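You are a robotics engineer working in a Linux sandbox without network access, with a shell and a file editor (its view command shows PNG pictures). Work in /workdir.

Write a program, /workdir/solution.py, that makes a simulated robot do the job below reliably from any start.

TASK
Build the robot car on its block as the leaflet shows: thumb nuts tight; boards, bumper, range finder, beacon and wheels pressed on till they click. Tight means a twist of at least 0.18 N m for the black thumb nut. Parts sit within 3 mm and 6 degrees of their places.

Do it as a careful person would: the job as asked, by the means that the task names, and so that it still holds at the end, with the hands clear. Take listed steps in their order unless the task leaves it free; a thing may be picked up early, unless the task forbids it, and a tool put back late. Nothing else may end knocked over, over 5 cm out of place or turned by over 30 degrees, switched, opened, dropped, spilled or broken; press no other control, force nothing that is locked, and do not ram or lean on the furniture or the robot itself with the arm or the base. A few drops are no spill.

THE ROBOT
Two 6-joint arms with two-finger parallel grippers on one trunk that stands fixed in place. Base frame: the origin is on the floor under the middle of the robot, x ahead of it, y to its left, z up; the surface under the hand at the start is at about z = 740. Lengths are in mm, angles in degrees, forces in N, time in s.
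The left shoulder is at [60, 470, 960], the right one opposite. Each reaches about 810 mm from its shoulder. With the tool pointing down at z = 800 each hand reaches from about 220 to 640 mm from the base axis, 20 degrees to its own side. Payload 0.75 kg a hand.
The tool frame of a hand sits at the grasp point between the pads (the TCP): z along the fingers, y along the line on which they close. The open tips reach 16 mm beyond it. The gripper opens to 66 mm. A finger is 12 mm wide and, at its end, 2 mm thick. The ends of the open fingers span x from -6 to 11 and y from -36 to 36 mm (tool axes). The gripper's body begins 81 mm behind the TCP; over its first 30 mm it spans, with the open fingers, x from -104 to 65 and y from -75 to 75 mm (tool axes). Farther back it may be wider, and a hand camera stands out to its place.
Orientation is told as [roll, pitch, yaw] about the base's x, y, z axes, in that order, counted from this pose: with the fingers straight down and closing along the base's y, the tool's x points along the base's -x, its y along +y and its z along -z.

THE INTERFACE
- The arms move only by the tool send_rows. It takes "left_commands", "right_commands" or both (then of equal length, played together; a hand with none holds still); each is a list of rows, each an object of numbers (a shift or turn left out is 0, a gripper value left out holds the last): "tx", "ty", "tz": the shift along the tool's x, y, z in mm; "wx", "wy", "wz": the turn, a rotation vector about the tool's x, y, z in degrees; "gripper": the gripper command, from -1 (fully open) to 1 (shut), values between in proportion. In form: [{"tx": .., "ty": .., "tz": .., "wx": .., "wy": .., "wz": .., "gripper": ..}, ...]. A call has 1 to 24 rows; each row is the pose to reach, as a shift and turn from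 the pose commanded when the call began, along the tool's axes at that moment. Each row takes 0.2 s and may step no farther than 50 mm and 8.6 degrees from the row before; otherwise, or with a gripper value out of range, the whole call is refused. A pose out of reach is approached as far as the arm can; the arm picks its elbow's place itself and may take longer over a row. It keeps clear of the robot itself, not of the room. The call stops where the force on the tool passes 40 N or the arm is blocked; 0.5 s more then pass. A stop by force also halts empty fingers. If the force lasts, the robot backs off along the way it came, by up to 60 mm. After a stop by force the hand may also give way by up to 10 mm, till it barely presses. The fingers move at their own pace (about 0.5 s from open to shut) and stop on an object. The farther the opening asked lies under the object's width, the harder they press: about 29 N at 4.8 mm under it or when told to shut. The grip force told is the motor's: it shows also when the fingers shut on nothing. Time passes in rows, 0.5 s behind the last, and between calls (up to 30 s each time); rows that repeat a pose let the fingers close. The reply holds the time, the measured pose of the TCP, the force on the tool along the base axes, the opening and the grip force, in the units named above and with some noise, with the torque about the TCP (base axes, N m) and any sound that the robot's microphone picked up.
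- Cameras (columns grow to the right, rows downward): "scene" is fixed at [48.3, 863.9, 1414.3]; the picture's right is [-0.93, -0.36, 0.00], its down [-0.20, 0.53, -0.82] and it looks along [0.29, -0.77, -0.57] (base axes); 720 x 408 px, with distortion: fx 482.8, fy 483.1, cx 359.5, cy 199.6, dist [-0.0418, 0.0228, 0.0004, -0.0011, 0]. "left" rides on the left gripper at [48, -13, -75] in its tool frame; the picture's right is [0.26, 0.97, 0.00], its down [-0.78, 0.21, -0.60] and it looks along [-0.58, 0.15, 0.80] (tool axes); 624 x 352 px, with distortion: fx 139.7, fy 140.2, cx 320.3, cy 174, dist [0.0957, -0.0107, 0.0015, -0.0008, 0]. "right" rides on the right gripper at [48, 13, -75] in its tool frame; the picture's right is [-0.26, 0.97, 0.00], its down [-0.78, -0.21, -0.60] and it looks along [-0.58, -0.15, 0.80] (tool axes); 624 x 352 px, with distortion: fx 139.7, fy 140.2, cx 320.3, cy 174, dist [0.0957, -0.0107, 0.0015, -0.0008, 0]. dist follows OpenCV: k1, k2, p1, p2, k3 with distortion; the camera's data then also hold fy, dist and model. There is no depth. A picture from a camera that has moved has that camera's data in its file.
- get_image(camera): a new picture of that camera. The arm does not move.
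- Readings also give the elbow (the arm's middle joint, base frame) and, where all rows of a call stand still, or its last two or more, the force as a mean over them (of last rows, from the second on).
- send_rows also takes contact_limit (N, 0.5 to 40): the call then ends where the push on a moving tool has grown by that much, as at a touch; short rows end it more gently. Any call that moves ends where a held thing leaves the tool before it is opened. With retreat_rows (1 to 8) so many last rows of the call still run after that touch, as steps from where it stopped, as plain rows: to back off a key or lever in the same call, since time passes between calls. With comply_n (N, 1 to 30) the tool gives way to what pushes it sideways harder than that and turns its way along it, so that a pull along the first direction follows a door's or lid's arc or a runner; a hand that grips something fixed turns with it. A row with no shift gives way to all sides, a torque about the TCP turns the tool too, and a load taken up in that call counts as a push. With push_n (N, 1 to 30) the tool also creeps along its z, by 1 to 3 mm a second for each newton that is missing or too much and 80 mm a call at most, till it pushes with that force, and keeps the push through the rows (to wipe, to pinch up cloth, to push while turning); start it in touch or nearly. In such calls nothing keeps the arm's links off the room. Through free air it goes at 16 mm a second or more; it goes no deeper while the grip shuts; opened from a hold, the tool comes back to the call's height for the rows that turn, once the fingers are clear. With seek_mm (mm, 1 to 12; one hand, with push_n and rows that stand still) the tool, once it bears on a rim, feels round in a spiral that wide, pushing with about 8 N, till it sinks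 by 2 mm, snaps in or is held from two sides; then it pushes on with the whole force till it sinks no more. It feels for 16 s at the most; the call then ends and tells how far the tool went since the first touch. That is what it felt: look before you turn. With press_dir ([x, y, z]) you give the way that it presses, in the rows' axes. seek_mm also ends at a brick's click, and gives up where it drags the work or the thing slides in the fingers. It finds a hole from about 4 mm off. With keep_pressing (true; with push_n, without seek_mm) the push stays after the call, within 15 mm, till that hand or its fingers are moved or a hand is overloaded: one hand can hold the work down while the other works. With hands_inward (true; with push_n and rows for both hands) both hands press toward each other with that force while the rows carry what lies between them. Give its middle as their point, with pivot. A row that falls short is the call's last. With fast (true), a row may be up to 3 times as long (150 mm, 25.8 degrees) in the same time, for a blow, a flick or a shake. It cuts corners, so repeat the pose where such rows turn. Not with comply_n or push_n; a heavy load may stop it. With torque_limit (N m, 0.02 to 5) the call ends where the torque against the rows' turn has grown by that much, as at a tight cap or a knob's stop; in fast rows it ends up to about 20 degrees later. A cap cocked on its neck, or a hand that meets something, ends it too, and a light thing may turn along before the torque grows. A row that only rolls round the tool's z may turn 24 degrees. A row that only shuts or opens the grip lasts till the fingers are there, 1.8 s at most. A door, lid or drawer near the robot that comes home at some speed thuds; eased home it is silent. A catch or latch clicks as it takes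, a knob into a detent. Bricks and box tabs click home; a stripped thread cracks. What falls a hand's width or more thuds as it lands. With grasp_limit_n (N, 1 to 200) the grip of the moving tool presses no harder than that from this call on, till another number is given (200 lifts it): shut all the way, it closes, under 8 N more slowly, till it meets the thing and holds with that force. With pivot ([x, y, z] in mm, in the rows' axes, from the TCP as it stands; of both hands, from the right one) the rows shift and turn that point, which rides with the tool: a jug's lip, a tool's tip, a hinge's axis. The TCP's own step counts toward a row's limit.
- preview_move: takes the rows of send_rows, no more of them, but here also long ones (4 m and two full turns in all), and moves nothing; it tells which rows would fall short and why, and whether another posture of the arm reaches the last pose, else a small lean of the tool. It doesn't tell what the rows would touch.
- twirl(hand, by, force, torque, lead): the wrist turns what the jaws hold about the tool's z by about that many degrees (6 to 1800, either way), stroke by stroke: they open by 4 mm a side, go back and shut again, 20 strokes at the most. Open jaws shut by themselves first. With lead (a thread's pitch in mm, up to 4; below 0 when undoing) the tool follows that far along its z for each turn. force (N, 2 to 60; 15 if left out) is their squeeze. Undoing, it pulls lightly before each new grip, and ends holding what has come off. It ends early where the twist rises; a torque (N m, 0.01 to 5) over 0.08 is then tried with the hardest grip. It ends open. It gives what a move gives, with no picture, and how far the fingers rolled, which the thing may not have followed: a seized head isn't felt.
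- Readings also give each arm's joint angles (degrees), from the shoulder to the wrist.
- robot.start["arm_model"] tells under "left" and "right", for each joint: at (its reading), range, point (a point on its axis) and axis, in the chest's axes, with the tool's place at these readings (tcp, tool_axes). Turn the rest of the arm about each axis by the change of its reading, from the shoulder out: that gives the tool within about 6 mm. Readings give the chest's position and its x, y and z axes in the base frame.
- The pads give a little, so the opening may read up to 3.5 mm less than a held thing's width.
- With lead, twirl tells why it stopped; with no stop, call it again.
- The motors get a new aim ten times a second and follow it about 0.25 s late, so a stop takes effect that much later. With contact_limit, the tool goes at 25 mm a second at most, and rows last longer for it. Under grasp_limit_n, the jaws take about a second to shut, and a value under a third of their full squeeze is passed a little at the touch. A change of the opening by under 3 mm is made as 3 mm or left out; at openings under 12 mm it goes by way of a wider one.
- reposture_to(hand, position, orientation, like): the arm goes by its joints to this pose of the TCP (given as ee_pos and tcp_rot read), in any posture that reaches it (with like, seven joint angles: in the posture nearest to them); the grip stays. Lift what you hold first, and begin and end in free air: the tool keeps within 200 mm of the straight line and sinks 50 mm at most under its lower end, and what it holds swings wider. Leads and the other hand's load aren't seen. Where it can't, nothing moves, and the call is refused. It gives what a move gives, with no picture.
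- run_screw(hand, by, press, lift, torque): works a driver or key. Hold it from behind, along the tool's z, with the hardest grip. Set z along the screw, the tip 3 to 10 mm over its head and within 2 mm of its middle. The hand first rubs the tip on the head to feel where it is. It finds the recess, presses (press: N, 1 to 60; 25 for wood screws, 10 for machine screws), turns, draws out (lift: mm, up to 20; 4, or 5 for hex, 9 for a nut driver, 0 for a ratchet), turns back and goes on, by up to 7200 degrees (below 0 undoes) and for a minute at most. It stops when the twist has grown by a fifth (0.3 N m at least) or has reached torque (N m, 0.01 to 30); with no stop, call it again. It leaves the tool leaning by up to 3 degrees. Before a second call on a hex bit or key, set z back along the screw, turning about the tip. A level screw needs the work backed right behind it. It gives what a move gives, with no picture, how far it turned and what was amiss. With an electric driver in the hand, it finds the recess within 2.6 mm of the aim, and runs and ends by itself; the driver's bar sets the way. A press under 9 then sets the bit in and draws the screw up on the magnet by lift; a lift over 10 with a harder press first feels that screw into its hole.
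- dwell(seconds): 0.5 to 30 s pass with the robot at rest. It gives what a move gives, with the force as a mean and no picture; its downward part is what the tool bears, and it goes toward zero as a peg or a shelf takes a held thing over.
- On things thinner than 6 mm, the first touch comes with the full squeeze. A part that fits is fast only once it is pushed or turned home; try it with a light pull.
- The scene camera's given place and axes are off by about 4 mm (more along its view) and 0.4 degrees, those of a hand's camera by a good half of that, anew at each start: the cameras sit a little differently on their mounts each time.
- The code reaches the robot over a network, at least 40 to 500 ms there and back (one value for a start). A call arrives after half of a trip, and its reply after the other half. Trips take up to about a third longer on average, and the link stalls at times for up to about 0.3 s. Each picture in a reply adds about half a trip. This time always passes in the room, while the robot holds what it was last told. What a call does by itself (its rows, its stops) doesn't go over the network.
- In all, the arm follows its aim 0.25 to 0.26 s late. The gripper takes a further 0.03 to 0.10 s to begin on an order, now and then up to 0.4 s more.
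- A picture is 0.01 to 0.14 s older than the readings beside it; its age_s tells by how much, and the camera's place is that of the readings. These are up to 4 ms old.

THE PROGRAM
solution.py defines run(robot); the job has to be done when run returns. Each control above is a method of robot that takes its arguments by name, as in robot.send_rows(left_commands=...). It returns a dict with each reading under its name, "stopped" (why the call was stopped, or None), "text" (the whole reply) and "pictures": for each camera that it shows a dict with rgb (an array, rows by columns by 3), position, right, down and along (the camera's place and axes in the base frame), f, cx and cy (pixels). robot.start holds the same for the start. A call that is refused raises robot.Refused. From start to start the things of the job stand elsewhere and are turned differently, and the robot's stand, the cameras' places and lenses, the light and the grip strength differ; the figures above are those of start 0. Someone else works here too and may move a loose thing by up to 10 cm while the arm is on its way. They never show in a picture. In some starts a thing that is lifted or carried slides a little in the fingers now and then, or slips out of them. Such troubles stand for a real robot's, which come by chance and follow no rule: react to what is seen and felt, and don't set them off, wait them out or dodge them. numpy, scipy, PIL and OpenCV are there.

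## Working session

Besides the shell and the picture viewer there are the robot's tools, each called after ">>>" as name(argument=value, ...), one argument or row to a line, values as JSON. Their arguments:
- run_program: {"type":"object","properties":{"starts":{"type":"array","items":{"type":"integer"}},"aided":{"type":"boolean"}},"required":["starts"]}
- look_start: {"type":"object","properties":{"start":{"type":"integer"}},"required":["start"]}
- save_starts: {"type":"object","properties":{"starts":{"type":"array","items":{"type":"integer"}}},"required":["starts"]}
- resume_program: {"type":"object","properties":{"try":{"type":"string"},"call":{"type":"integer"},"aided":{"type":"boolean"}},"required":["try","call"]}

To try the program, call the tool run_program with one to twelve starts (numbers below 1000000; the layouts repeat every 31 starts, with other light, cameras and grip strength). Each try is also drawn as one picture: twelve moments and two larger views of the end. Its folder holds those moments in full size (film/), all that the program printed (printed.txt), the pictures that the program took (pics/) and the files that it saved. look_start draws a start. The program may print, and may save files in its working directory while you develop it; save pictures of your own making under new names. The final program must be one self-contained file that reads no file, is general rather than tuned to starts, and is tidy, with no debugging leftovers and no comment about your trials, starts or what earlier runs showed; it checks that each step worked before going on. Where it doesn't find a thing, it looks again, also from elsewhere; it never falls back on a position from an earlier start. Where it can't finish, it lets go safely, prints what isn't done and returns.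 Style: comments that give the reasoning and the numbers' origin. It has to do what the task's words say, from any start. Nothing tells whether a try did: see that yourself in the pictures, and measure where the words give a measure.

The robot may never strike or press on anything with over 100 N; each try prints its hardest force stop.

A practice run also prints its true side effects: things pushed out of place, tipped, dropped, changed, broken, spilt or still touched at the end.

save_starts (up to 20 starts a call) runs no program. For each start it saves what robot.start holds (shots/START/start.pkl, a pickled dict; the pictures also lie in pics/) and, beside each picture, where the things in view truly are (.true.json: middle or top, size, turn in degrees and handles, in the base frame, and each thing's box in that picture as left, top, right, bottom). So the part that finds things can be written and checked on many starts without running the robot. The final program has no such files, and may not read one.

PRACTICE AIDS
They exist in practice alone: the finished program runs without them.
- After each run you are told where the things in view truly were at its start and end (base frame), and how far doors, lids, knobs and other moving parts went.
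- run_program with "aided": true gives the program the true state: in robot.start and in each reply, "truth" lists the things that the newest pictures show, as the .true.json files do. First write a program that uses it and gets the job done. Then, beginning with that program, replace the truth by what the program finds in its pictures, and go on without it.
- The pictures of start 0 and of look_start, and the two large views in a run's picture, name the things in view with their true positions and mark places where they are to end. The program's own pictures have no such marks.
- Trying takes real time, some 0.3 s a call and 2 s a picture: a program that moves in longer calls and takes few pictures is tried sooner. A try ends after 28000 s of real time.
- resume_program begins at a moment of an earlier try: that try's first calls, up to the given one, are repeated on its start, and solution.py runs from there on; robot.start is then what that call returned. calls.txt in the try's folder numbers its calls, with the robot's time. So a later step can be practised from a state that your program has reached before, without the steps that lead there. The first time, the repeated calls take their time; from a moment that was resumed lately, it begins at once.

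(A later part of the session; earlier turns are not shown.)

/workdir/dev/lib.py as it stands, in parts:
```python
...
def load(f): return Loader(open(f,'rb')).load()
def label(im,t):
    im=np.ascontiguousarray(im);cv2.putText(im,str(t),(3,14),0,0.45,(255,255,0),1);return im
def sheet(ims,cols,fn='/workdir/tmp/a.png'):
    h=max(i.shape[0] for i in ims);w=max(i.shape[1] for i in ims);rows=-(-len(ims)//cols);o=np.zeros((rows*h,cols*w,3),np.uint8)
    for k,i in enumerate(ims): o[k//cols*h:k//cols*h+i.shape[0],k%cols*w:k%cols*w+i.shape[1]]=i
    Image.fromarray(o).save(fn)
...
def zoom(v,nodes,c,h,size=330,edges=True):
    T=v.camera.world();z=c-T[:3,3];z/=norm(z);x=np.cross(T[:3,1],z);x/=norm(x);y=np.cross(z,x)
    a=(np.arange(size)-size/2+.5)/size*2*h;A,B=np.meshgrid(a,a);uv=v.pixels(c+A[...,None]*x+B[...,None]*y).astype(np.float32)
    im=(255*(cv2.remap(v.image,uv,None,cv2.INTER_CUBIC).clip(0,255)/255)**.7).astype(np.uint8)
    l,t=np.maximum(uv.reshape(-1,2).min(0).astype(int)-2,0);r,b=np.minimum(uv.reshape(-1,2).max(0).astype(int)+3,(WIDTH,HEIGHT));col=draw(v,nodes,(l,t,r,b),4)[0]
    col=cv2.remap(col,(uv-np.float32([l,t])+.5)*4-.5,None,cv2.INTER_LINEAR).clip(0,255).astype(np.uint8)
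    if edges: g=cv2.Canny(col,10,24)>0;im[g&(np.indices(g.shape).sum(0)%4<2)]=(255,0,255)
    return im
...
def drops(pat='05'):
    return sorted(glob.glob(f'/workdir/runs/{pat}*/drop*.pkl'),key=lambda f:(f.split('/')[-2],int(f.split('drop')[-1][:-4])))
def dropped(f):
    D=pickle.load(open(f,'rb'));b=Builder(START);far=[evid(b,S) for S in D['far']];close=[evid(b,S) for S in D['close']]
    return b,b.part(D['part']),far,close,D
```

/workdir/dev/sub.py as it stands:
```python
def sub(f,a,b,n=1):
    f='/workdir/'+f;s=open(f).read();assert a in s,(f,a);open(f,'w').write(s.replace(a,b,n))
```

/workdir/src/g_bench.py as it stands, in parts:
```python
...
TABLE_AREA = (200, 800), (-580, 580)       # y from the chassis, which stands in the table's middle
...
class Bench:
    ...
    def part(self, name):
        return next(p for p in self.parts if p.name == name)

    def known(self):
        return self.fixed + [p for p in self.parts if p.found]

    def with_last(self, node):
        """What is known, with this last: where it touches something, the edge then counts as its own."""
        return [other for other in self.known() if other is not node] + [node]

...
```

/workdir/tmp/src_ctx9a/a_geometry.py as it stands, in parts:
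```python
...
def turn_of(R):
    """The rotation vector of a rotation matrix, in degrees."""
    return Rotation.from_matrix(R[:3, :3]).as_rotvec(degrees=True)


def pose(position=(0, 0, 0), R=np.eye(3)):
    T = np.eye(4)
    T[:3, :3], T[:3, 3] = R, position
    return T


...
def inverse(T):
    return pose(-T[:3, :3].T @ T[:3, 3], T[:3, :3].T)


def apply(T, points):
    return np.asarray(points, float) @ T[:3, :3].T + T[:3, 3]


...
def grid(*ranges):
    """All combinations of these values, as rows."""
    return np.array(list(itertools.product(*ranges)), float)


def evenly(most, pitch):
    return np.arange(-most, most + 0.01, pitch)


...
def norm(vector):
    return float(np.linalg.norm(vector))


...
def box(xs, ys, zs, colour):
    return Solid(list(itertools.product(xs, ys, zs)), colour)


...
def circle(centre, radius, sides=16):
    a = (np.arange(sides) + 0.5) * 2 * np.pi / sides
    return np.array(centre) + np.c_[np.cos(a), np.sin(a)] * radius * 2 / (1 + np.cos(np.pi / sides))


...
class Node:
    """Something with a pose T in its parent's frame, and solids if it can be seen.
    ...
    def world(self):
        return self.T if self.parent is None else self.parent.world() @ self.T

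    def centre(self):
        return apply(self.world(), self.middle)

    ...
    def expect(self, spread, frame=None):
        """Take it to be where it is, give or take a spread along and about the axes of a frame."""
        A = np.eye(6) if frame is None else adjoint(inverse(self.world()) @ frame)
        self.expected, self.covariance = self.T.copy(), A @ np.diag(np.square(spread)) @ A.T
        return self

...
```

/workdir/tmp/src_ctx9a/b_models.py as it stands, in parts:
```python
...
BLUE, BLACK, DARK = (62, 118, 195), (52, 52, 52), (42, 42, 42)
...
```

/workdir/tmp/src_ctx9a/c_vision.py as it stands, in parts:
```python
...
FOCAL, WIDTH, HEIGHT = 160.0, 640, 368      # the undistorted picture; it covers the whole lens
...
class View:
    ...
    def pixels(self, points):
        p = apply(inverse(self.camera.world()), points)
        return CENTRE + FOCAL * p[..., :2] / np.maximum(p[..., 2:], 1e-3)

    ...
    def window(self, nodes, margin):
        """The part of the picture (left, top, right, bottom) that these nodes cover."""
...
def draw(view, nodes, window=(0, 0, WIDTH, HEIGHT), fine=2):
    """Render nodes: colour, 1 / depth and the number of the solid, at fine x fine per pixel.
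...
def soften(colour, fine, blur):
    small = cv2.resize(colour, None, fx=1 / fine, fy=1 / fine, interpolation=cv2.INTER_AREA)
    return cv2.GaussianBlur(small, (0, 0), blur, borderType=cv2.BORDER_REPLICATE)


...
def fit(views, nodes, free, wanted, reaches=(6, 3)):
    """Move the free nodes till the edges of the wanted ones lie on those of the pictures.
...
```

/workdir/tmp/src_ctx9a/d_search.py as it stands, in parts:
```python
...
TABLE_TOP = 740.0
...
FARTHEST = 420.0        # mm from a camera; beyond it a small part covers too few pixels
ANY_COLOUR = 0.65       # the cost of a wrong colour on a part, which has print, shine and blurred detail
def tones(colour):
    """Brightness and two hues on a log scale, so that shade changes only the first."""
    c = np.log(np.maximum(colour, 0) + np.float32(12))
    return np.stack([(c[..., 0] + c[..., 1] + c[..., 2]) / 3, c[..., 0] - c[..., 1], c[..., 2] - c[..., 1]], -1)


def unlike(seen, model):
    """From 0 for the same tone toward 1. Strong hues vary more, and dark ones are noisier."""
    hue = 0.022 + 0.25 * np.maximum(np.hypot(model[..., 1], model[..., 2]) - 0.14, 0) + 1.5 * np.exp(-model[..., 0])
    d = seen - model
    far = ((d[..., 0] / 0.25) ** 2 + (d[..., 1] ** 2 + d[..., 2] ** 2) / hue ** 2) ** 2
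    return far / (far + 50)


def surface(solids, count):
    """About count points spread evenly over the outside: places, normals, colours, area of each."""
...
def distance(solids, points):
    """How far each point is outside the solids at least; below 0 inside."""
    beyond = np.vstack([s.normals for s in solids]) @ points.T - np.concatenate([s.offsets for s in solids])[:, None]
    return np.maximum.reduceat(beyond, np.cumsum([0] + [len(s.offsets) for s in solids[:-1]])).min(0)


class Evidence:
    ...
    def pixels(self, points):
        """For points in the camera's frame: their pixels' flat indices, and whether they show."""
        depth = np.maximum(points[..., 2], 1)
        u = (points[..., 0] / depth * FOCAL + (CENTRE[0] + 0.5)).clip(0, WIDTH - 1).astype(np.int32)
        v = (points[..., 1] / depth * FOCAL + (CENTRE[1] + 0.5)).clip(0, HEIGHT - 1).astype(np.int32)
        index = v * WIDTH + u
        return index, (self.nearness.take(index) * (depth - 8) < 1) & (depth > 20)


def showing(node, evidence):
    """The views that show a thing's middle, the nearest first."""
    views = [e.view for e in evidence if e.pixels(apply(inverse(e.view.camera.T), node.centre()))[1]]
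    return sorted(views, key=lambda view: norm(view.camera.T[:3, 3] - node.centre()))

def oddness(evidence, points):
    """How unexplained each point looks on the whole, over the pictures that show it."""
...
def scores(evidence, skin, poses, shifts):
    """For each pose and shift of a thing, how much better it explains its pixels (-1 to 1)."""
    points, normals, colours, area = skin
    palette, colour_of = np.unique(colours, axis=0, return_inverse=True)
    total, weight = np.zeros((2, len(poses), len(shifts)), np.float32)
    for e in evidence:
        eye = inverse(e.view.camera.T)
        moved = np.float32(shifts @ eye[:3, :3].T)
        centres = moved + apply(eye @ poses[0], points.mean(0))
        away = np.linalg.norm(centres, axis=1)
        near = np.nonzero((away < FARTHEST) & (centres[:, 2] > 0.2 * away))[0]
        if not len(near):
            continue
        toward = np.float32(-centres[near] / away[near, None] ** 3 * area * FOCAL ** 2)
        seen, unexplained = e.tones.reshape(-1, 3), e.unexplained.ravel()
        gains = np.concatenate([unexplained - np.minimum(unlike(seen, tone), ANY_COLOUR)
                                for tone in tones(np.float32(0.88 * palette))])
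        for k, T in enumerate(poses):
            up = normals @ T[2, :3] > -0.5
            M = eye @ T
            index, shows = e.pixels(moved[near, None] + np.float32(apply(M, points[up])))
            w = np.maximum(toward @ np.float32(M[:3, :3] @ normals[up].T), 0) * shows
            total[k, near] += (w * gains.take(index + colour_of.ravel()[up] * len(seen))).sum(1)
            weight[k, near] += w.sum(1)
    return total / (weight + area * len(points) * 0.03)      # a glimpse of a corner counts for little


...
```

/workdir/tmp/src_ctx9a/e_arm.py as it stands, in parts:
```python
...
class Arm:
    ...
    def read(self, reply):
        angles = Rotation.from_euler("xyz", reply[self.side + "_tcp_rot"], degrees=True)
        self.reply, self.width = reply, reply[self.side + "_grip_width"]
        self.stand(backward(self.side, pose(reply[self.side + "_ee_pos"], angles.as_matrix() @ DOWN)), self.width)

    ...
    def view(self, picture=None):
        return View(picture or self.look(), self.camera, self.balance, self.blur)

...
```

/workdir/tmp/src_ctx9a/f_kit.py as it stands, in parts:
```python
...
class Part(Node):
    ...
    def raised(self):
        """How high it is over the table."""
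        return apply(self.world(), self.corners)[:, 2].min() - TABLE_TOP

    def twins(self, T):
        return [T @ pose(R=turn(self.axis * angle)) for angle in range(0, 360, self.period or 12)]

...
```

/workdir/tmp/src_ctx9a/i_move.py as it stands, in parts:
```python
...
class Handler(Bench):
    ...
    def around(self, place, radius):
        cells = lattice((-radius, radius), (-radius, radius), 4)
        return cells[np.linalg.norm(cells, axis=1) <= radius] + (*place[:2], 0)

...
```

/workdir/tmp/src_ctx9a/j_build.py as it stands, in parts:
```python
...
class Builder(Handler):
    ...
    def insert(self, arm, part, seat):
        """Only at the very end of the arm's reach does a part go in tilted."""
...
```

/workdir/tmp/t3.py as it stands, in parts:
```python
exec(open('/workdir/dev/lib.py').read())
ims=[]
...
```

View /workdir/tmp/a.png

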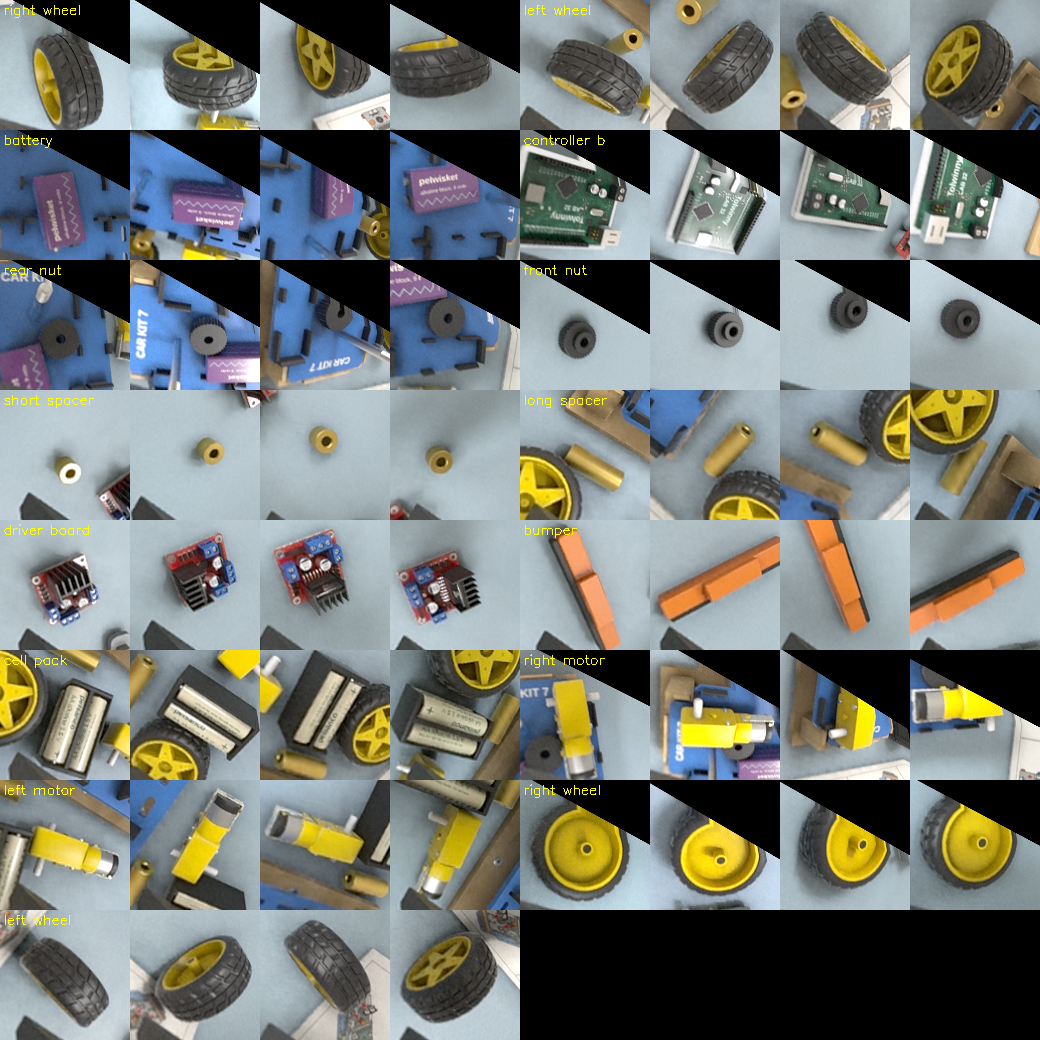

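```bash
cd /workdir && cat src/a_geometry.py | sed -n 1,160p
```

```text
import contextlib
import copy
import itertools

import cv2
import numpy as np
from scipy.linalg import block_diag
from scipy.spatial import ConvexHull
from scipy.spatial.transform import Rotation

# ----------------------------------------------------------------------------------------------
# Poses: 4 x 4 matrices, mm and degrees.
# ----------------------------------------------------------------------------------------------

X, Y, Z = np.eye(3)


def turn(vector):
    """The rotation matrix of a rotation vector in degrees."""
    return cv2.Rodrigues(np.radians(np.array(vector, float)))[0]


def turn_of(R):
    """The rotation vector of a rotation matrix, in degrees."""
    return Rotation.from_matrix(R[:3, :3]).as_rotvec(degrees=True)


def pose(position=(0, 0, 0), R=np.eye(3)):
    T = np.eye(4)
    T[:3, :3], T[:3, 3] = R, position
    return T


def flat(x, y, z, yaw=0.0):
    """A level pose."""
    return pose((x, y, z), turn(Z * yaw))


def inverse(T):
    return pose(-T[:3, :3].T @ T[:3, 3], T[:3, :3].T)


def apply(T, points):
    return np.asarray(points, float) @ T[:3, :3].T + T[:3, 3]


def step(six):
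    """The pose of a shift and a rotation vector."""
    return pose(six[:3], turn(six[3:]))


def step_of(T):
    return np.r_[T[:3, 3], turn_of(T)]


def adjoint(T):
    """Turns a small six-step in the frame T into the same motion in the frame that T is given in."""
    R = T[:3, :3]
    return np.block([[R, np.radians(np.cross(T[:3, 3], R.T).T)], [np.zeros((3, 3)), R]])


def shifted(T, shift):
    """T, moved along the axes of the frame that it is given in."""
    return pose(T[:3, 3] + shift, T[:3, :3])


def grid(*ranges):
    """All combinations of these values, as rows."""
    return np.array(list(itertools.product(*ranges)), float)


def evenly(most, pitch):
    return np.arange(-most, most + 0.01, pitch)


def heading(vector):
    return np.degrees(np.arctan2(vector[1], vector[0]))


def wrap(angle, period=360.0):
    return (angle + period / 2) % period - period / 2


def norm(vector):
    return float(np.linalg.norm(vector))


class Solid:
    """A convex solid of one colour: its corners, and its faces as normal . x <= offset."""

    def __init__(self, corners, colour):
        self.corners = np.array(corners, float)
        planes = np.unique(ConvexHull(self.corners).equations.round(5), axis=0)
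        self.normals, self.offsets = planes[:, :3], -planes[:, 3]
        self.colour = np.array(colour, np.float32)


def box(xs, ys, zs, colour):
    return Solid(list(itertools.product(xs, ys, zs)), colour)


def prism(outline, ends, colour, axis=2):
    """An outline (in the two other coordinates) drawn out along an axis."""
    return Solid([np.insert(np.array(p, float), axis, e) for e in ends for p in outline], colour)


def circle(centre, radius, sides=16):
    a = (np.arange(sides) + 0.5) * 2 * np.pi / sides
    return np.array(centre) + np.c_[np.cos(a), np.sin(a)] * radius * 2 / (1 + np.cos(np.pi / sides))


def rod(centre, radius, ends, colour, axis=2, sides=16):
    return prism(circle(centre, radius, sides), ends, colour, axis)


def turned(profile, colour, axis=2, sides=16):
    """A body of revolution from (radius, height) pairs."""
    return Solid([np.insert(p, axis, h) for r, h in profile for p in circle((0, 0), r, sides)], colour)


def rounded(xs, ys, radius):
    """The outline of a rectangle with round corners."""
    return [(x - sx * radius * (1 - np.cos(a)), y - sy * radius * (1 - np.sin(a)))
            for x, sx in zip(xs, (-1, 1)) for y, sy in zip(ys, (-1, 1))
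            for a in np.linspace(0, np.pi / 2, 4)]


class Node:
    """Something with a pose T in its parent's frame, and solids if it can be seen.

    expected and covariance (of a six-step along its own axes) are what is known of T before a
    picture is fitted.
    """

    def __init__(self, name, T, solids=(), parent=None):
        self.name, self.T, self.solids, self.parent = name, T.copy(), list(solids), parent
        self.expected, self.covariance = T.copy(), np.eye(6)
        self.corners = np.vstack([s.corners for s in self.solids] or [np.zeros(3)])
        self.low, self.high = self.corners.min(0), self.corners.max(0)
        self.middle = (self.low + self.high) / 2

    def world(self):
        return self.T if self.parent is None else self.parent.world() @ self.T

    def centre(self):
        return apply(self.world(), self.middle)

    def chain(self):
        return [self] + ([] if self.parent is None else self.parent.chain())

    def expect(self, spread, frame=None):
        """Take it to be where it is, give or take a spread along and about the axes of a frame."""
        A = np.eye(6) if frame is None else adjoint(inverse(self.world()) @ frame)
        self.expected, self.covariance = self.T.copy(), A @ np.diag(np.square(spread)) @ A.T
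        return self

    def attach(self, parent):
        """Hang this on another parent (None: the room) without moving it."""
        T = self.world()
        self.T, self.parent = (T if parent is None else inverse(parent.world()) @ T), parent
```

```bash
cd /workdir && cat > tmp/t4.py <<'E'
exec(open('/workdir/dev/lib.py').read())
def worth(evidence, skin, poses):
    points, normals, colours, area = skin
    palette, colour_of = np.unique(colours, axis=0, return_inverse=True)
    total = np.zeros(len(poses))
    for e in evidence:
        if not hasattr(e,'gains'):
            seen, unexplained = e.tones.reshape(-1, 3), e.unexplained.ravel()
            e.gains = np.concatenate([unexplained - np.minimum(unlike(seen, tone), ANY_COLOUR) for tone in tones(np.float32(0.88 * palette))])
        M = np.float32(inverse(e.view.camera.T) @ poses)
        R = M[:, :3, :3].swapaxes(1, 2)
        p = np.float32(points) @ R + M[:, None, :3, 3]
        index, shows = e.pixels(p)
        facing = np.maximum(-((np.float32(normals) @ R) * p).sum(2), 0) / np.linalg.norm(p, axis=2)
        total += (facing * shows * e.gains.take(index + colour_of.ravel() * WIDTH * HEIGHT)).mean(1)
    return total / len(evidence) * 4
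def posed(R,c,m):
    T=np.tile(np.eye(4),(len(R),1,1));T[:,:3,:3]=R;T[:,:3,3]=c-R@m;return T
def anneal(part,ev,R,c,rng,spreads,n=1500,keep=40):
    skin=part.dense
    for s in spreads:
        w=worth(ev,skin,posed(R,c,part.middle));top=np.argsort(-w)[:keep];R,c=R[top],c[top];best=w[top[0]]
        k=np.arange(n)%len(R);j=(np.arange(n)>=len(R))[:,None]
        R=Rotation.from_rotvec(rng.normal(0,3*s,(n,3))*j,degrees=True).as_matrix()@R[k];c=c[k]+rng.normal(0,s,(n,3))*j
    return best,posed(R[:1],c[:1],part.middle)[0]
def cost(b,part,ev,windows):
    t=0
    for e,w in zip(ev,windows):
        l,tp,r,bt=w
        if r-l<4 or bt-tp<4: continue
        col=draw(e.view,b.with_last(part),w,1)[0];th=np.s_[tp:bt,l:r]
        t+=((e.unexplained[th]-unlike(e.tones[th],tones(soften(col,1,e.view.blur))))*e.view.usable[th]).sum()
    return t
ims=[]
for f in drops():
    b,p,far,close,D=dropped(f);c0=np.array(D['truth']['centre']);rng=np.random.default_rng(0);t0=time.time()
    p.dense=surface(p.solids,200);p.parent=None
    cells=grid(evenly(20,4),evenly(20,4),np.arange(4,110,4))+(*(c0[:2]+rng.normal(0,5,2)),TABLE_TOP)
    cells=cells[oddness(close,cells)>.6]
    n=6000;R=Rotation.random(n,random_state=0).as_matrix();c=cells[rng.integers(len(cells),size=n)]
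    w,T=anneal(p,close,R,c,rng,(5,4,3,2,1.5,1))
    res=[];views=[e.view for e in close];seen=[]
    ghost=Node('g',pose(apply(T,p.middle)),[box(*[(-p.reach*1.1,p.reach*1.1)]*3,DARK)]);wins=[v.window([ghost],4) for v in views]
    for G in Rotation.create_group('O').as_matrix():
        if any(norm(turn_of(tw[:3,:3].T@G))<10 for H in seen for tw in p.twins(pose(R=H))): continue
        seen.append(G);res.append(anneal(p,close,(T[:3,:3]@G)[None],apply(T,p.middle)[None],rng,(2,1.5,1,0),300,10))
    res.sort(key=lambda r:-r[0]);t1=time.time();out=[]
    for w,T in res[:8]:
        if w<.6*res[0][0]: break
        p.T=T;p.expect((4,4,4,8,8,8),pose(p.centre()));a=fit(views,b.with_last(p),[p],[p],(8,5,3))[p][0]
        out.append((a,w,cost(b,p,close,wins),p.T))
    out.sort(key=lambda r:-r[0]);p.T=out[0][3]
    print(f'{p.name:16s} {t1-t0:.1f}+{time.time()-t1:.1f}s d{(p.centre()-c0).round()} raised {p.raised():.1f}',' | '.join(f'{a:.2f} w{w:.2f} c{c:.0f} up{T[2,:3].round(1)}'.replace('  ',' ') for a,w,c,T in out[:3]),flush=True)
    ims+=[label(zoom(e.view,b.with_last(p),c0,45,170),p.name[:12] if not k else '') for k,e in enumerate(close[::3])]
sheet(ims,6)
E
python tmp/t4.py
```

```text
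right wheel      1.2+1.1s d[-10.   5.   0.] raised 0.9 0.54 w0.43 c30410 up[-1.  0. -0.1] | 0.54 w0.42 c30430 up[ 1. -0. 0.] | 0.10 w0.28 c8322 up[-0.2 -1.  0. ]
left wheel       1.1+0.4s d[-6.  5. -0.] raised 0.3 0.36 w0.46 c17242 up[1. 0. 0.1] | 0.36 w0.47 c17235 up[-1. -0. 0.]
battery          1.1+1.2s d[-8.  4. -1.] raised 40.3 0.16 w0.41 c7177 up[-1.  0.1 0.1] | 0.15 w0.40 c7186 up[ 1.  0.1 -0. ] | 0.13 w0.36 c5302 up[-0.1 0.9 -0.4]
controller board 2.0+1.3s d[-10.   6.  -0.] raised -0.6 0.45 w0.48 c25512 up[0. 0. 1.] | 0.28 w0.35 c5823 up[ 0.1 -0. -1. ] | 0.25 w0.34 c5297 up[ 0.1 -0.1 -1. ]
rear nut         1.1+0.8s d[-10.   5.   0.] raised 43.9 0.32 w0.68 c6389 up[-0. 0. 1.] | 0.23 w0.66 c6044 up[ 0. 0. -1.] | 0.20 w0.62 c5424 up[-0.2 -0.8 -0.6]
front nut        1.2+0.7s d[-10.   6.   0.] raised -0.4 0.68 w0.81 c7510 up[ 0. -0. -1.] | 0.60 w0.82 c7329 up[-0. -0. 1.] | 0.48 w0.71 c6927 up[-0.1 0.4 -0.9]
short spacer     1.3+0.7s d[-10.   6.  -1.] raised -1.4 0.44 w0.71 c1568 up[ 0. -0. 1.] | 0.42 w0.70 c1455 up[-0. -0. -1.] | 0.30 w0.65 c1160 up[ 0.1 -1. -0.1]
long spacer      1.2+0.6s d[-9.  5.  0.] raised -1.0 0.30 w0.73 c2869 up[0.4 0.9 0. ] | 0.29 w0.72 c2875 up[-0.4 0.9 0. ] | 0.13 w0.45 c1528 up[-0.5 -0.1 -0.8]
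driver board     2.3+1.7s d[-10.   5.   0.] raised 0.0 0.37 w0.50 c8221 up[-0. 0. 1.] | 0.11 w0.40 c2481 up[-0.3 0.1 1. ] | 0.10 w0.46 c496 up[-0.  1. -0.2]
bumper           2.1+1.5s d[-10.   6.   0.] raised 0.2 0.66 w0.86 c14281 up[-0. 0. -1.] | 0.57 w0.78 c13078 up[-0. -0. 1.] | 0.27 w0.75 c11368 up[ 1. 0. -0.]
cell pack        1.4+1.6s d[-9.  5.  1.] raised 0.7 0.40 w0.57 c11025 up[-0. 0. -1.] | 0.38 w0.67 c9688 up[ 1. -0. -0.] | 0.38 w0.61 c10936 up[ 0. -0. 1.]
right motor      1.9+1.6s d[-10.   5.   0.] raised 51.3 0.28 w0.52 c13030 up[ 0. -0. 1.] | 0.22 w0.48 c12455 up[ 0. 0. -1.] | 0.11 w0.48 c11766 up[0.1 1. 0.1]
left motor       2.0+1.2s d[-10.   6.  -1.] raised -1.5 0.26 w0.61 c6904 up[-0. 0. 1.] | 0.23 w0.60 c6833 up[ 0. -0.1 -1. ] | 0.16 w0.56 c6101 up[ 0.1 -1.  0. ]
right wheel      1.2+1.2s d[-3.  4. -0.] raised -0.3 0.45 w0.53 c29892 up[-0. 1. -0.] | 0.45 w0.52 c29889 up[ 0. -1. -0.] | 0.17 w0.36 c20905 up[0.2 0.8 0.5]
left wheel       1.2+0.4s d[-4.  4. -0.] raised 0.1 0.53 w0.52 c16718 up[-0.7 -0. -0.7] | 0.53 w0.51 c16725 up[ 0.5 0. -0.9]
```

```bash
cd /workdir && cat > tmp/t5.py <<'E'
exec(open('/workdir/dev/lib.py').read())
exec(open('/workdir/tmp/t4.py').read().split("ims=[]")[0].split("\n",1)[1])
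ims=[]
for f in drops():
    if 'wheel' not in pickle.load(open(f,'rb'))['part']: continue
    b,p,far,close,D=dropped(f);c0=np.array(D['truth']['centre']);rng=np.random.default_rng(0)
    p.dense=surface(p.solids,200);p.parent=None
    cells=grid(evenly(20,4),evenly(20,4),np.arange(4,110,4))+(*c0[:2],TABLE_TOP);cells=cells[oddness(close,cells)>.6]
    n=6000;w,p.T=anneal(p,close,Rotation.random(n,random_state=0).as_matrix(),cells[rng.integers(len(cells),size=n)],rng,(5,4,3,2,1.5,1))
    p.expect((4,4,4,8,8,8),pose(p.centre()));fit([e.view for e in close],b.with_last(p),[p],[p],(8,5,3))
    o=[]
    for e in close+far:
        eye=apply(inverse(p.T),e.view.camera.T[:3,3]);s=np.sign(eye[1]);cos=(abs(eye[1])-12.7)/norm(eye-Y*s*12.7);r=[]
        for rad,y in((14,11),(17,11),(20,11)):
            ring=apply(p.T,np.insert(circle((0,0),rad,40),1,s*y,axis=1));uv=e.view.pixels(ring).astype(np.float32)
            g=cv2.remap(e.view.image.sum(2),uv[None],None,cv2.INTER_LINEAR)[0];F=np.abs(np.fft.rfft(g));r.append((F[5]/F[0]*2,F[5]**2/(F[2:12]**2).sum()))
        o.append(f'{s:+.0f} cos{cos:.2f} d{norm(eye):.0f} '+' '.join(f'{a:.2f}/{c:.2f}' for a,c in r))
        if len(o)<5:
            G=grid(evenly(30,.4),evenly(30,.4));uv=e.view.pixels(apply(p.T,np.insert(G,1,s*11,axis=1))).astype(np.float32).reshape(151,151,2)
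            ims.append(label(cv2.remap(e.view.image,uv,None,cv2.INTER_LINEAR).clip(0,255).astype(np.uint8),f'{cos:.2f}'))
    print(p.name);print('\n'.join('   '+x for x in o))
sheet(ims,8)
E
python tmp/t5.py
```

```text
right wheel
   +1 cos0.24 d135 0.08/0.09 0.06/0.04 0.05/0.03
   -1 cos0.38 d150 0.48/0.35 0.65/0.48 0.47/0.26
   -1 cos0.45 d142 0.68/0.59 0.45/0.25 0.21/0.06
   +1 cos0.11 d130 0.09/0.12 0.05/0.01 0.11/0.04
   +1 cos0.08 d234 0.04/0.04 0.03/0.03 0.01/0.00
   -1 cos0.35 d237 0.41/0.87 0.50/0.73 0.31/0.52
   +1 cos0.02 d236 0.04/0.06 0.06/0.13 0.08/0.21
left wheel
   -1 cos0.13 d142 0.12/0.07 0.14/0.07 0.11/0.05
   +1 cos0.09 d134 0.03/0.02 0.02/0.01 0.03/0.01
   -1 cos0.12 d134 0.07/0.12 0.05/0.02 0.13/0.07
   -1 cos0.49 d142 0.51/0.94 0.55/0.70 0.38/0.41
   -1 cos0.11 d240 0.04/0.03 0.09/0.09 0.13/0.11
   +1 cos-0.05 d243 0.04/0.05 0.04/0.05 0.03/0.03
   -1 cos0.34 d243 0.04/0.01 0.04/0.02 0.07/0.03
right wheel
   -1 cos0.94 d139 0.00/0.01 0.01/0.02 0.01/0.01
   -1 cos0.86 d149 0.02/0.03 0.03/0.03 0.12/0.08
   -1 cos0.76 d143 0.17/0.12 0.16/0.13 0.17/0.12
   -1 cos0.85 d140 0.00/0.01 0.16/0.15 0.11/0.03
   -1 cos0.96 d260 0.14/0.09 0.18/0.15 0.21/0.10
   -1 cos0.95 d226 0.00/0.03 0.01/0.01 0.02/0.03
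   -1 cos0.92 d261 0.00/0.00 0.01/0.08 0.02/0.03
left wheel
   +1 cos0.03 d151 0.01/0.01 0.03/0.13 0.03/0.07
   -1 cos0.35 d154 0.12/0.15 0.18/0.30 0.18/0.24
   -1 cos0.07 d150 0.08/0.12 0.07/0.09 0.08/0.11
   +1 cos0.39 d147 0.58/0.80 0.60/0.72 0.37/0.33
   +1 cos-0.01 d236 0.01/0.03 0.01/0.01 0.02/0.04
   -1 cos0.16 d248 0.03/0.04 0.03/0.03 0.02/0.02
   +1 cos0.24 d243 0.28/0.63 0.36/0.67 0.19/0.54
```

View /workdir/tmp/a.png

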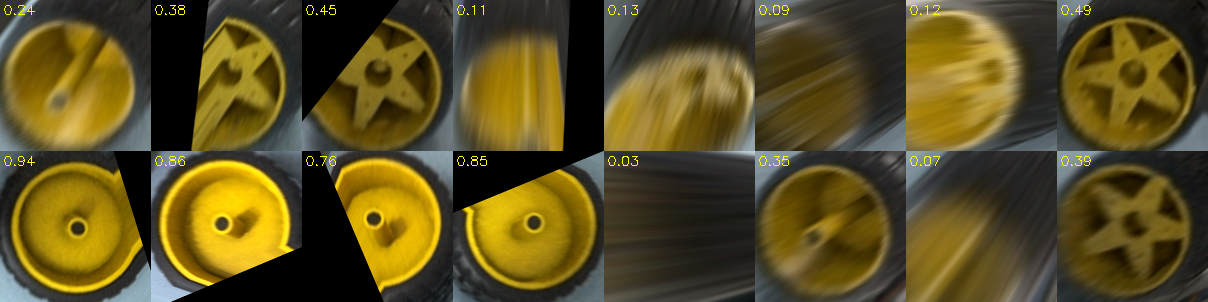

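```bash
cd /workdir && python - <<'E'
import sys;sys.path.insert(0,'dev')
from sub import sub
sub('src/d_search.py','''        return index, (self.nearness.take(index) * (depth - 8) < 1) & (depth > 20)
''','''        return index, (self.nearness.take(index) * (depth - 8) < 1) & (depth > 20)

    def gains(self, palette):
        """How much better each of these colours would explain each pixel, as one row."""
        return np.concatenate([(self.unexplained - np.minimum(unlike(self.tones, tone), ANY_COLOUR)).ravel()
                               for tone in tones(np.float32(0.88 * palette))])
''')
sub('src/d_search.py','''        seen, unexplained = e.tones.reshape(-1, 3), e.unexplained.ravel()
        gains = np.concatenate([unexplained - np.minimum(unlike(seen, tone), ANY_COLOUR)
                                for tone in tones(np.float32(0.88 * palette))])
''','''        gains = e.gains(palette)
''')
sub('src/d_search.py','colour_of.ravel()[up] * len(seen))','colour_of.ravel()[up] * WIDTH * HEIGHT)')
s=open('src/d_search.py').read()
s+='''

class Sieve:
    """Finds a thing in any attitude: it keeps the poses that explain their pixels best, scatters new
    ones round them, and so on, ever more closely."""

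    def __init__(self, evidence, node):
        points, normals, colours, _ = surface(node.solids, 160)
        palette, colour_of = np.unique(colours, axis=0, return_inverse=True)
        self.points, self.normals = np.float32(points - node.middle), np.float32(normals)
        self.evidence, self.gains = evidence, [e.gains(palette) for e in evidence]
        self.middle, self.page, self.random = node.middle, colour_of.ravel() * WIDTH * HEIGHT, np.random.default_rng(0)

    def worth(self, turns, places):
        """About 0.4 to 0.8 for the right pose. A thing shows a quarter of its surface on average."""
        total, weight = np.zeros((2, len(places)))
        for e, gains in zip(self.evidence, self.gains):
            eye = inverse(e.view.camera.T)
            centres = np.float32(apply(eye, places))
            away = np.linalg.norm(centres, axis=1)
            near = np.nonzero((away < FARTHEST) & (centres[:, 2] > 20) & e.view.usable.take(e.pixels(centres)[0]))[0]
            R = np.float32(eye[:3, :3] @ turns[near]).swapaxes(1, 2)
            index, shows = e.pixels(self.points @ R + centres[near, None])
            facing = np.maximum(-self.normals @ (R @ (centres / away[:, None])[near, :, None]), 0)[..., 0]
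            total[near] += 4 * (facing * shows * gains.take(index + self.page)).mean(1) / away[near] ** 2
            weight[near] += 1 / away[near] ** 2
        return total / (weight + 1 / FARTHEST ** 2)

    def refine(self, turns, places, spreads, count):
        """Returns the best pose's worth and that pose. Spreads are in mm, and thrice that in degrees."""
        for spread in (*spreads, 0):
            worth = self.worth(turns, places)
            best = np.argsort(-worth)[np.arange(count) % min(count // 30, len(worth))]
            noise = self.random.normal(0, spread, (count, 6)) * (np.arange(count) >= count // 30)[:, None]
            turns = Rotation.from_rotvec(3 * noise[:, 3:], degrees=True).as_matrix() @ turns[best]
            places = places[best] + noise[:, :3]
        return worth.max(), pose(places[0], turns[0]) @ pose(-self.middle)

    def among(self, cells):
        turns = Rotation.from_quat(self.random.normal(size=(8000, 4))).as_matrix()
        return self.refine(turns, self.random.choice(cells, len(turns)), (5, 4, 3, 2, 1.5), 1500)

    def near(self, T):
        return self.refine(T[None, :3, :3], apply(T, [self.middle]), (2, 1.5, 1), 300)
'''
open('src/d_search.py','w').write(s)
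E
cat > tmp/t6.py <<'E'
exec(open('/workdir/dev/lib.py').read())
for f in drops():
    b,p,far,close,D=dropped(f);c0=np.array(D['truth']['centre'])+(-8,5,0);t0=time.time();p.parent=None
    c=b.around(apply(D['last'],p.middle),190);cells=np.vstack([c+Z*(TABLE_TOP+z) for z in range(6,110,6)])
    cells=cells[oddness(far,cells)>.6];n0=len(cells);cells=cells[np.min([distance(n.solids,apply(inverse(n.world()),cells)) for n in b.known()],0)>2]
    S=Sieve(far,p);o=[];n1=len(cells)
    for k in range(3):
        w,T=S.among(cells);c=apply(T,p.middle);o.append(f'w{w:.2f} d{norm(c-c0):.0f}');cells=cells[np.linalg.norm(cells-c,axis=1)>norm(p.high-p.middle)]
    print(f'{p.name:16s} {n0} {n1} {time.time()-t0:.1f}s',' | '.join(o),flush=True)
E
python tmp/t6.py
```

```text
right wheel      10306 9744 0.6s w0.54 d6 | w0.27 d188 | w0.26 d179
left wheel       8638 7787 0.6s w0.56 d7 | w0.35 d206 | w0.35 d18
battery          10338 9696 0.6s w0.52 d10 | w0.39 d124 | w0.38 d132
controller board 27304 27071 0.8s w0.70 d2 | w0.48 d181 | w0.46 d164
rear nut         15115 13966 0.6s w0.89 d165 | w0.89 d172 | w0.88 d174
front nut        19139 18710 0.6s w0.94 d201 | w0.94 d195 | w0.94 d193
short spacer     3008 2839 0.5s w0.66 d2 | w0.47 d196 | w0.45 d200
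long spacer      15030 13937 0.8s w0.74 d2 | w0.73 d1 | w0.72 d0
driver board     17133 16856 0.7s w0.49 d5 | w0.34 d199 | w0.33 d175
bumper           23262 23261 0.6s w0.64 d150 | w0.64 d220 | w0.78 d4
cell pack        18394 17369 0.6s w0.66 d2 | w0.61 d19 | w0.62 d15
right motor      19625 18342 0.6s w0.60 d177 | w0.66 d7 | w0.56 d122
left motor       21110 20265 0.7s w0.67 d99 | w0.62 d88 | w0.67 d7
right wheel      18834 18192 0.6s w0.60 d6 | w0.33 d35 | w0.32 d143
left wheel       8400 7787 0.6s w0.52 d9 | w0.40 d38 | w0.39 d17
```

```bash
cd /workdir && cat > tmp/t7.py <<'E'
exec(open('/workdir/dev/lib.py').read())
ims=[]
for f in [drops()[k] for k in (0,4,5,9)]:
    b,p,far,close,D=dropped(f)
    for e in far:
        im=e.view.image.clip(0,255).copy();im[...,0]=np.where(e.view.usable,im[...,0]*(1-.6*e.unexplained)+255*.6*e.unexplained,0);im[...,1]*=1-.6*e.unexplained
        ims.append(label(cv2.resize(im.astype(np.uint8),None,fx=.62,fy=.62,interpolation=cv2.INTER_AREA),p.name))
sheet(ims,3)
E
python tmp/t7.py
```

```text
(no output)
```

View /workdir/tmp/a.png

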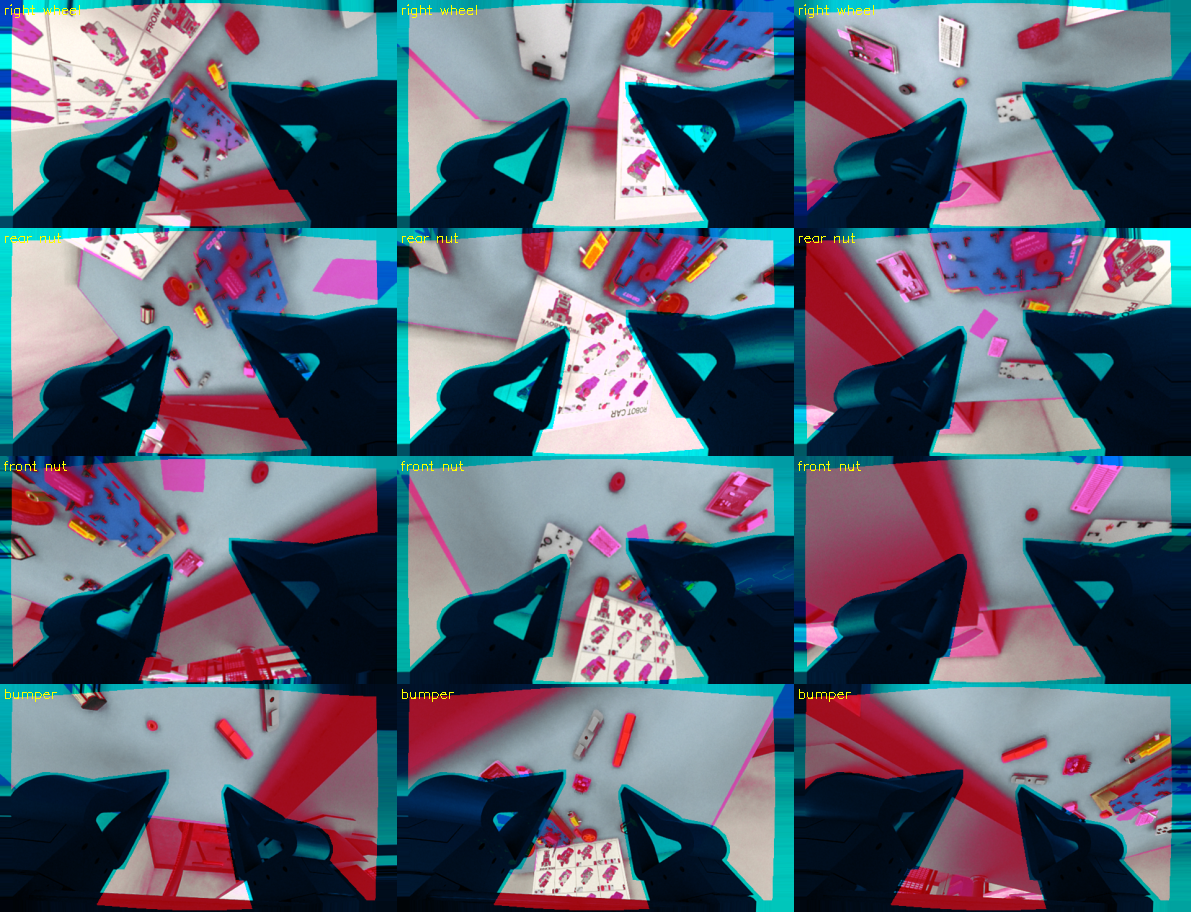

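```bash
cd /workdir && python - <<'E'
import sys;sys.path.insert(0,'dev')
from sub import sub
sub('src/d_search.py','''        self.evidence, self.gains = evidence, [e.gains(palette) for e in evidence]
''','''        self.ring = np.float32(np.c_[circle((0, 0), node.radius + 10, 12), np.zeros(12)])
        self.evidence, self.gains = evidence, [e.gains(palette) for e in evidence]
''')
sub('src/d_search.py','''            total[near] += 4 * (facing * shows * gains.take(index + self.page)).mean(1) / away[near] ** 2
''','''            crowded = e.unexplained.take(e.pixels(self.ring + centres[near, None])[0]).mean(1)
            total[near] += (4 * (facing * shows * gains.take(index + self.page)).mean(1) - crowded / 2) / away[near] ** 2
''')
sub('src/a_geometry.py','''        self.middle = (self.low + self.high) / 2
''','''        self.middle = (self.low + self.high) / 2
        self.radius = np.linalg.norm(self.corners - self.middle, axis=1).max()
''')
E
cat > tmp/t6.py <<'E'
exec(open('/workdir/dev/lib.py').read())
for f in drops():
    b,p,far,close,D=dropped(f);c0=np.array(D['truth']['centre'])+(-8,5,0);t0=time.time();p.parent=None
    c=b.around(apply(D['last'],p.middle),190);c=c[c[:,0]>TABLE_AREA[0][0]];cells=np.vstack([c+Z*(TABLE_TOP+z) for z in range(6,130,6)])
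    cells=cells[oddness(far,cells)>.6];n0=len(cells);d=np.min([distance(n.solids,apply(inverse(n.world()),cells)) for n in b.known() if n is not b.leaflet],0);cells=cells[(d>2)&(d<p.radius)]
    S=Sieve(far,p);o=[];n1=len(cells)
    for k in range(3):
        if not len(cells): break
        w,T=S.among(cells);c=apply(T,p.middle);o.append(f'w{w:.2f} d{norm(c-c0):.0f}');cells=cells[np.linalg.norm(cells-c,axis=1)>p.radius]
    print(f'{p.name:16s} {n0} {n1} {time.time()-t0:.1f}s',' | '.join(o),flush=True)
E
python tmp/t6.py
```

```text
right wheel      12012 4411 0.6s w0.49 d2 | w0.18 d192 | w0.17 d181
left wheel       10313 4269 0.7s w0.52 d16 | w0.48 d2 | w0.37 d10
battery          12089 4015 0.6s w0.49 d8 | w0.34 d119 | w0.47 d7
controller board 12127 5078 0.7s w0.65 d3 | w0.20 d153 | w0.18 d202
rear nut         17283 3064 0.6s w0.70 d182 | w0.70 d179 | w0.70 d179
front nut        17870 1545 0.7s w0.83 d3 | w0.42 d174 | w0.19 d228
short spacer     5302 250 0.7s w0.66 d3 | w0.67 d1 | w0.05 d52
long spacer      17583 4281 0.9s w0.54 d1 | w0.53 d2 | w0.48 d3
driver board     20313 3633 0.8s w0.48 d6 | w0.21 d157 | w0.28 d206
bumper           14713 3937 0.7s w0.80 d2 | w0.39 d140 | w0.35 d150
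cell pack        21305 8850 0.7s w0.45 d4 | w0.38 d22 | w0.25 d53
right motor      22350 10703 0.8s w0.47 d168 | w0.49 d121 | w0.48 d8
left motor       24022 11181 0.8s w0.52 d103 | w0.50 d8 | w0.51 d99
right wheel      22132 6182 0.6s w0.51 d9 | w0.17 d149 | w0.13 d144
left wheel       9429 3829 0.7s w0.46 d7 | w0.40 d12 | w0.40 d14
```

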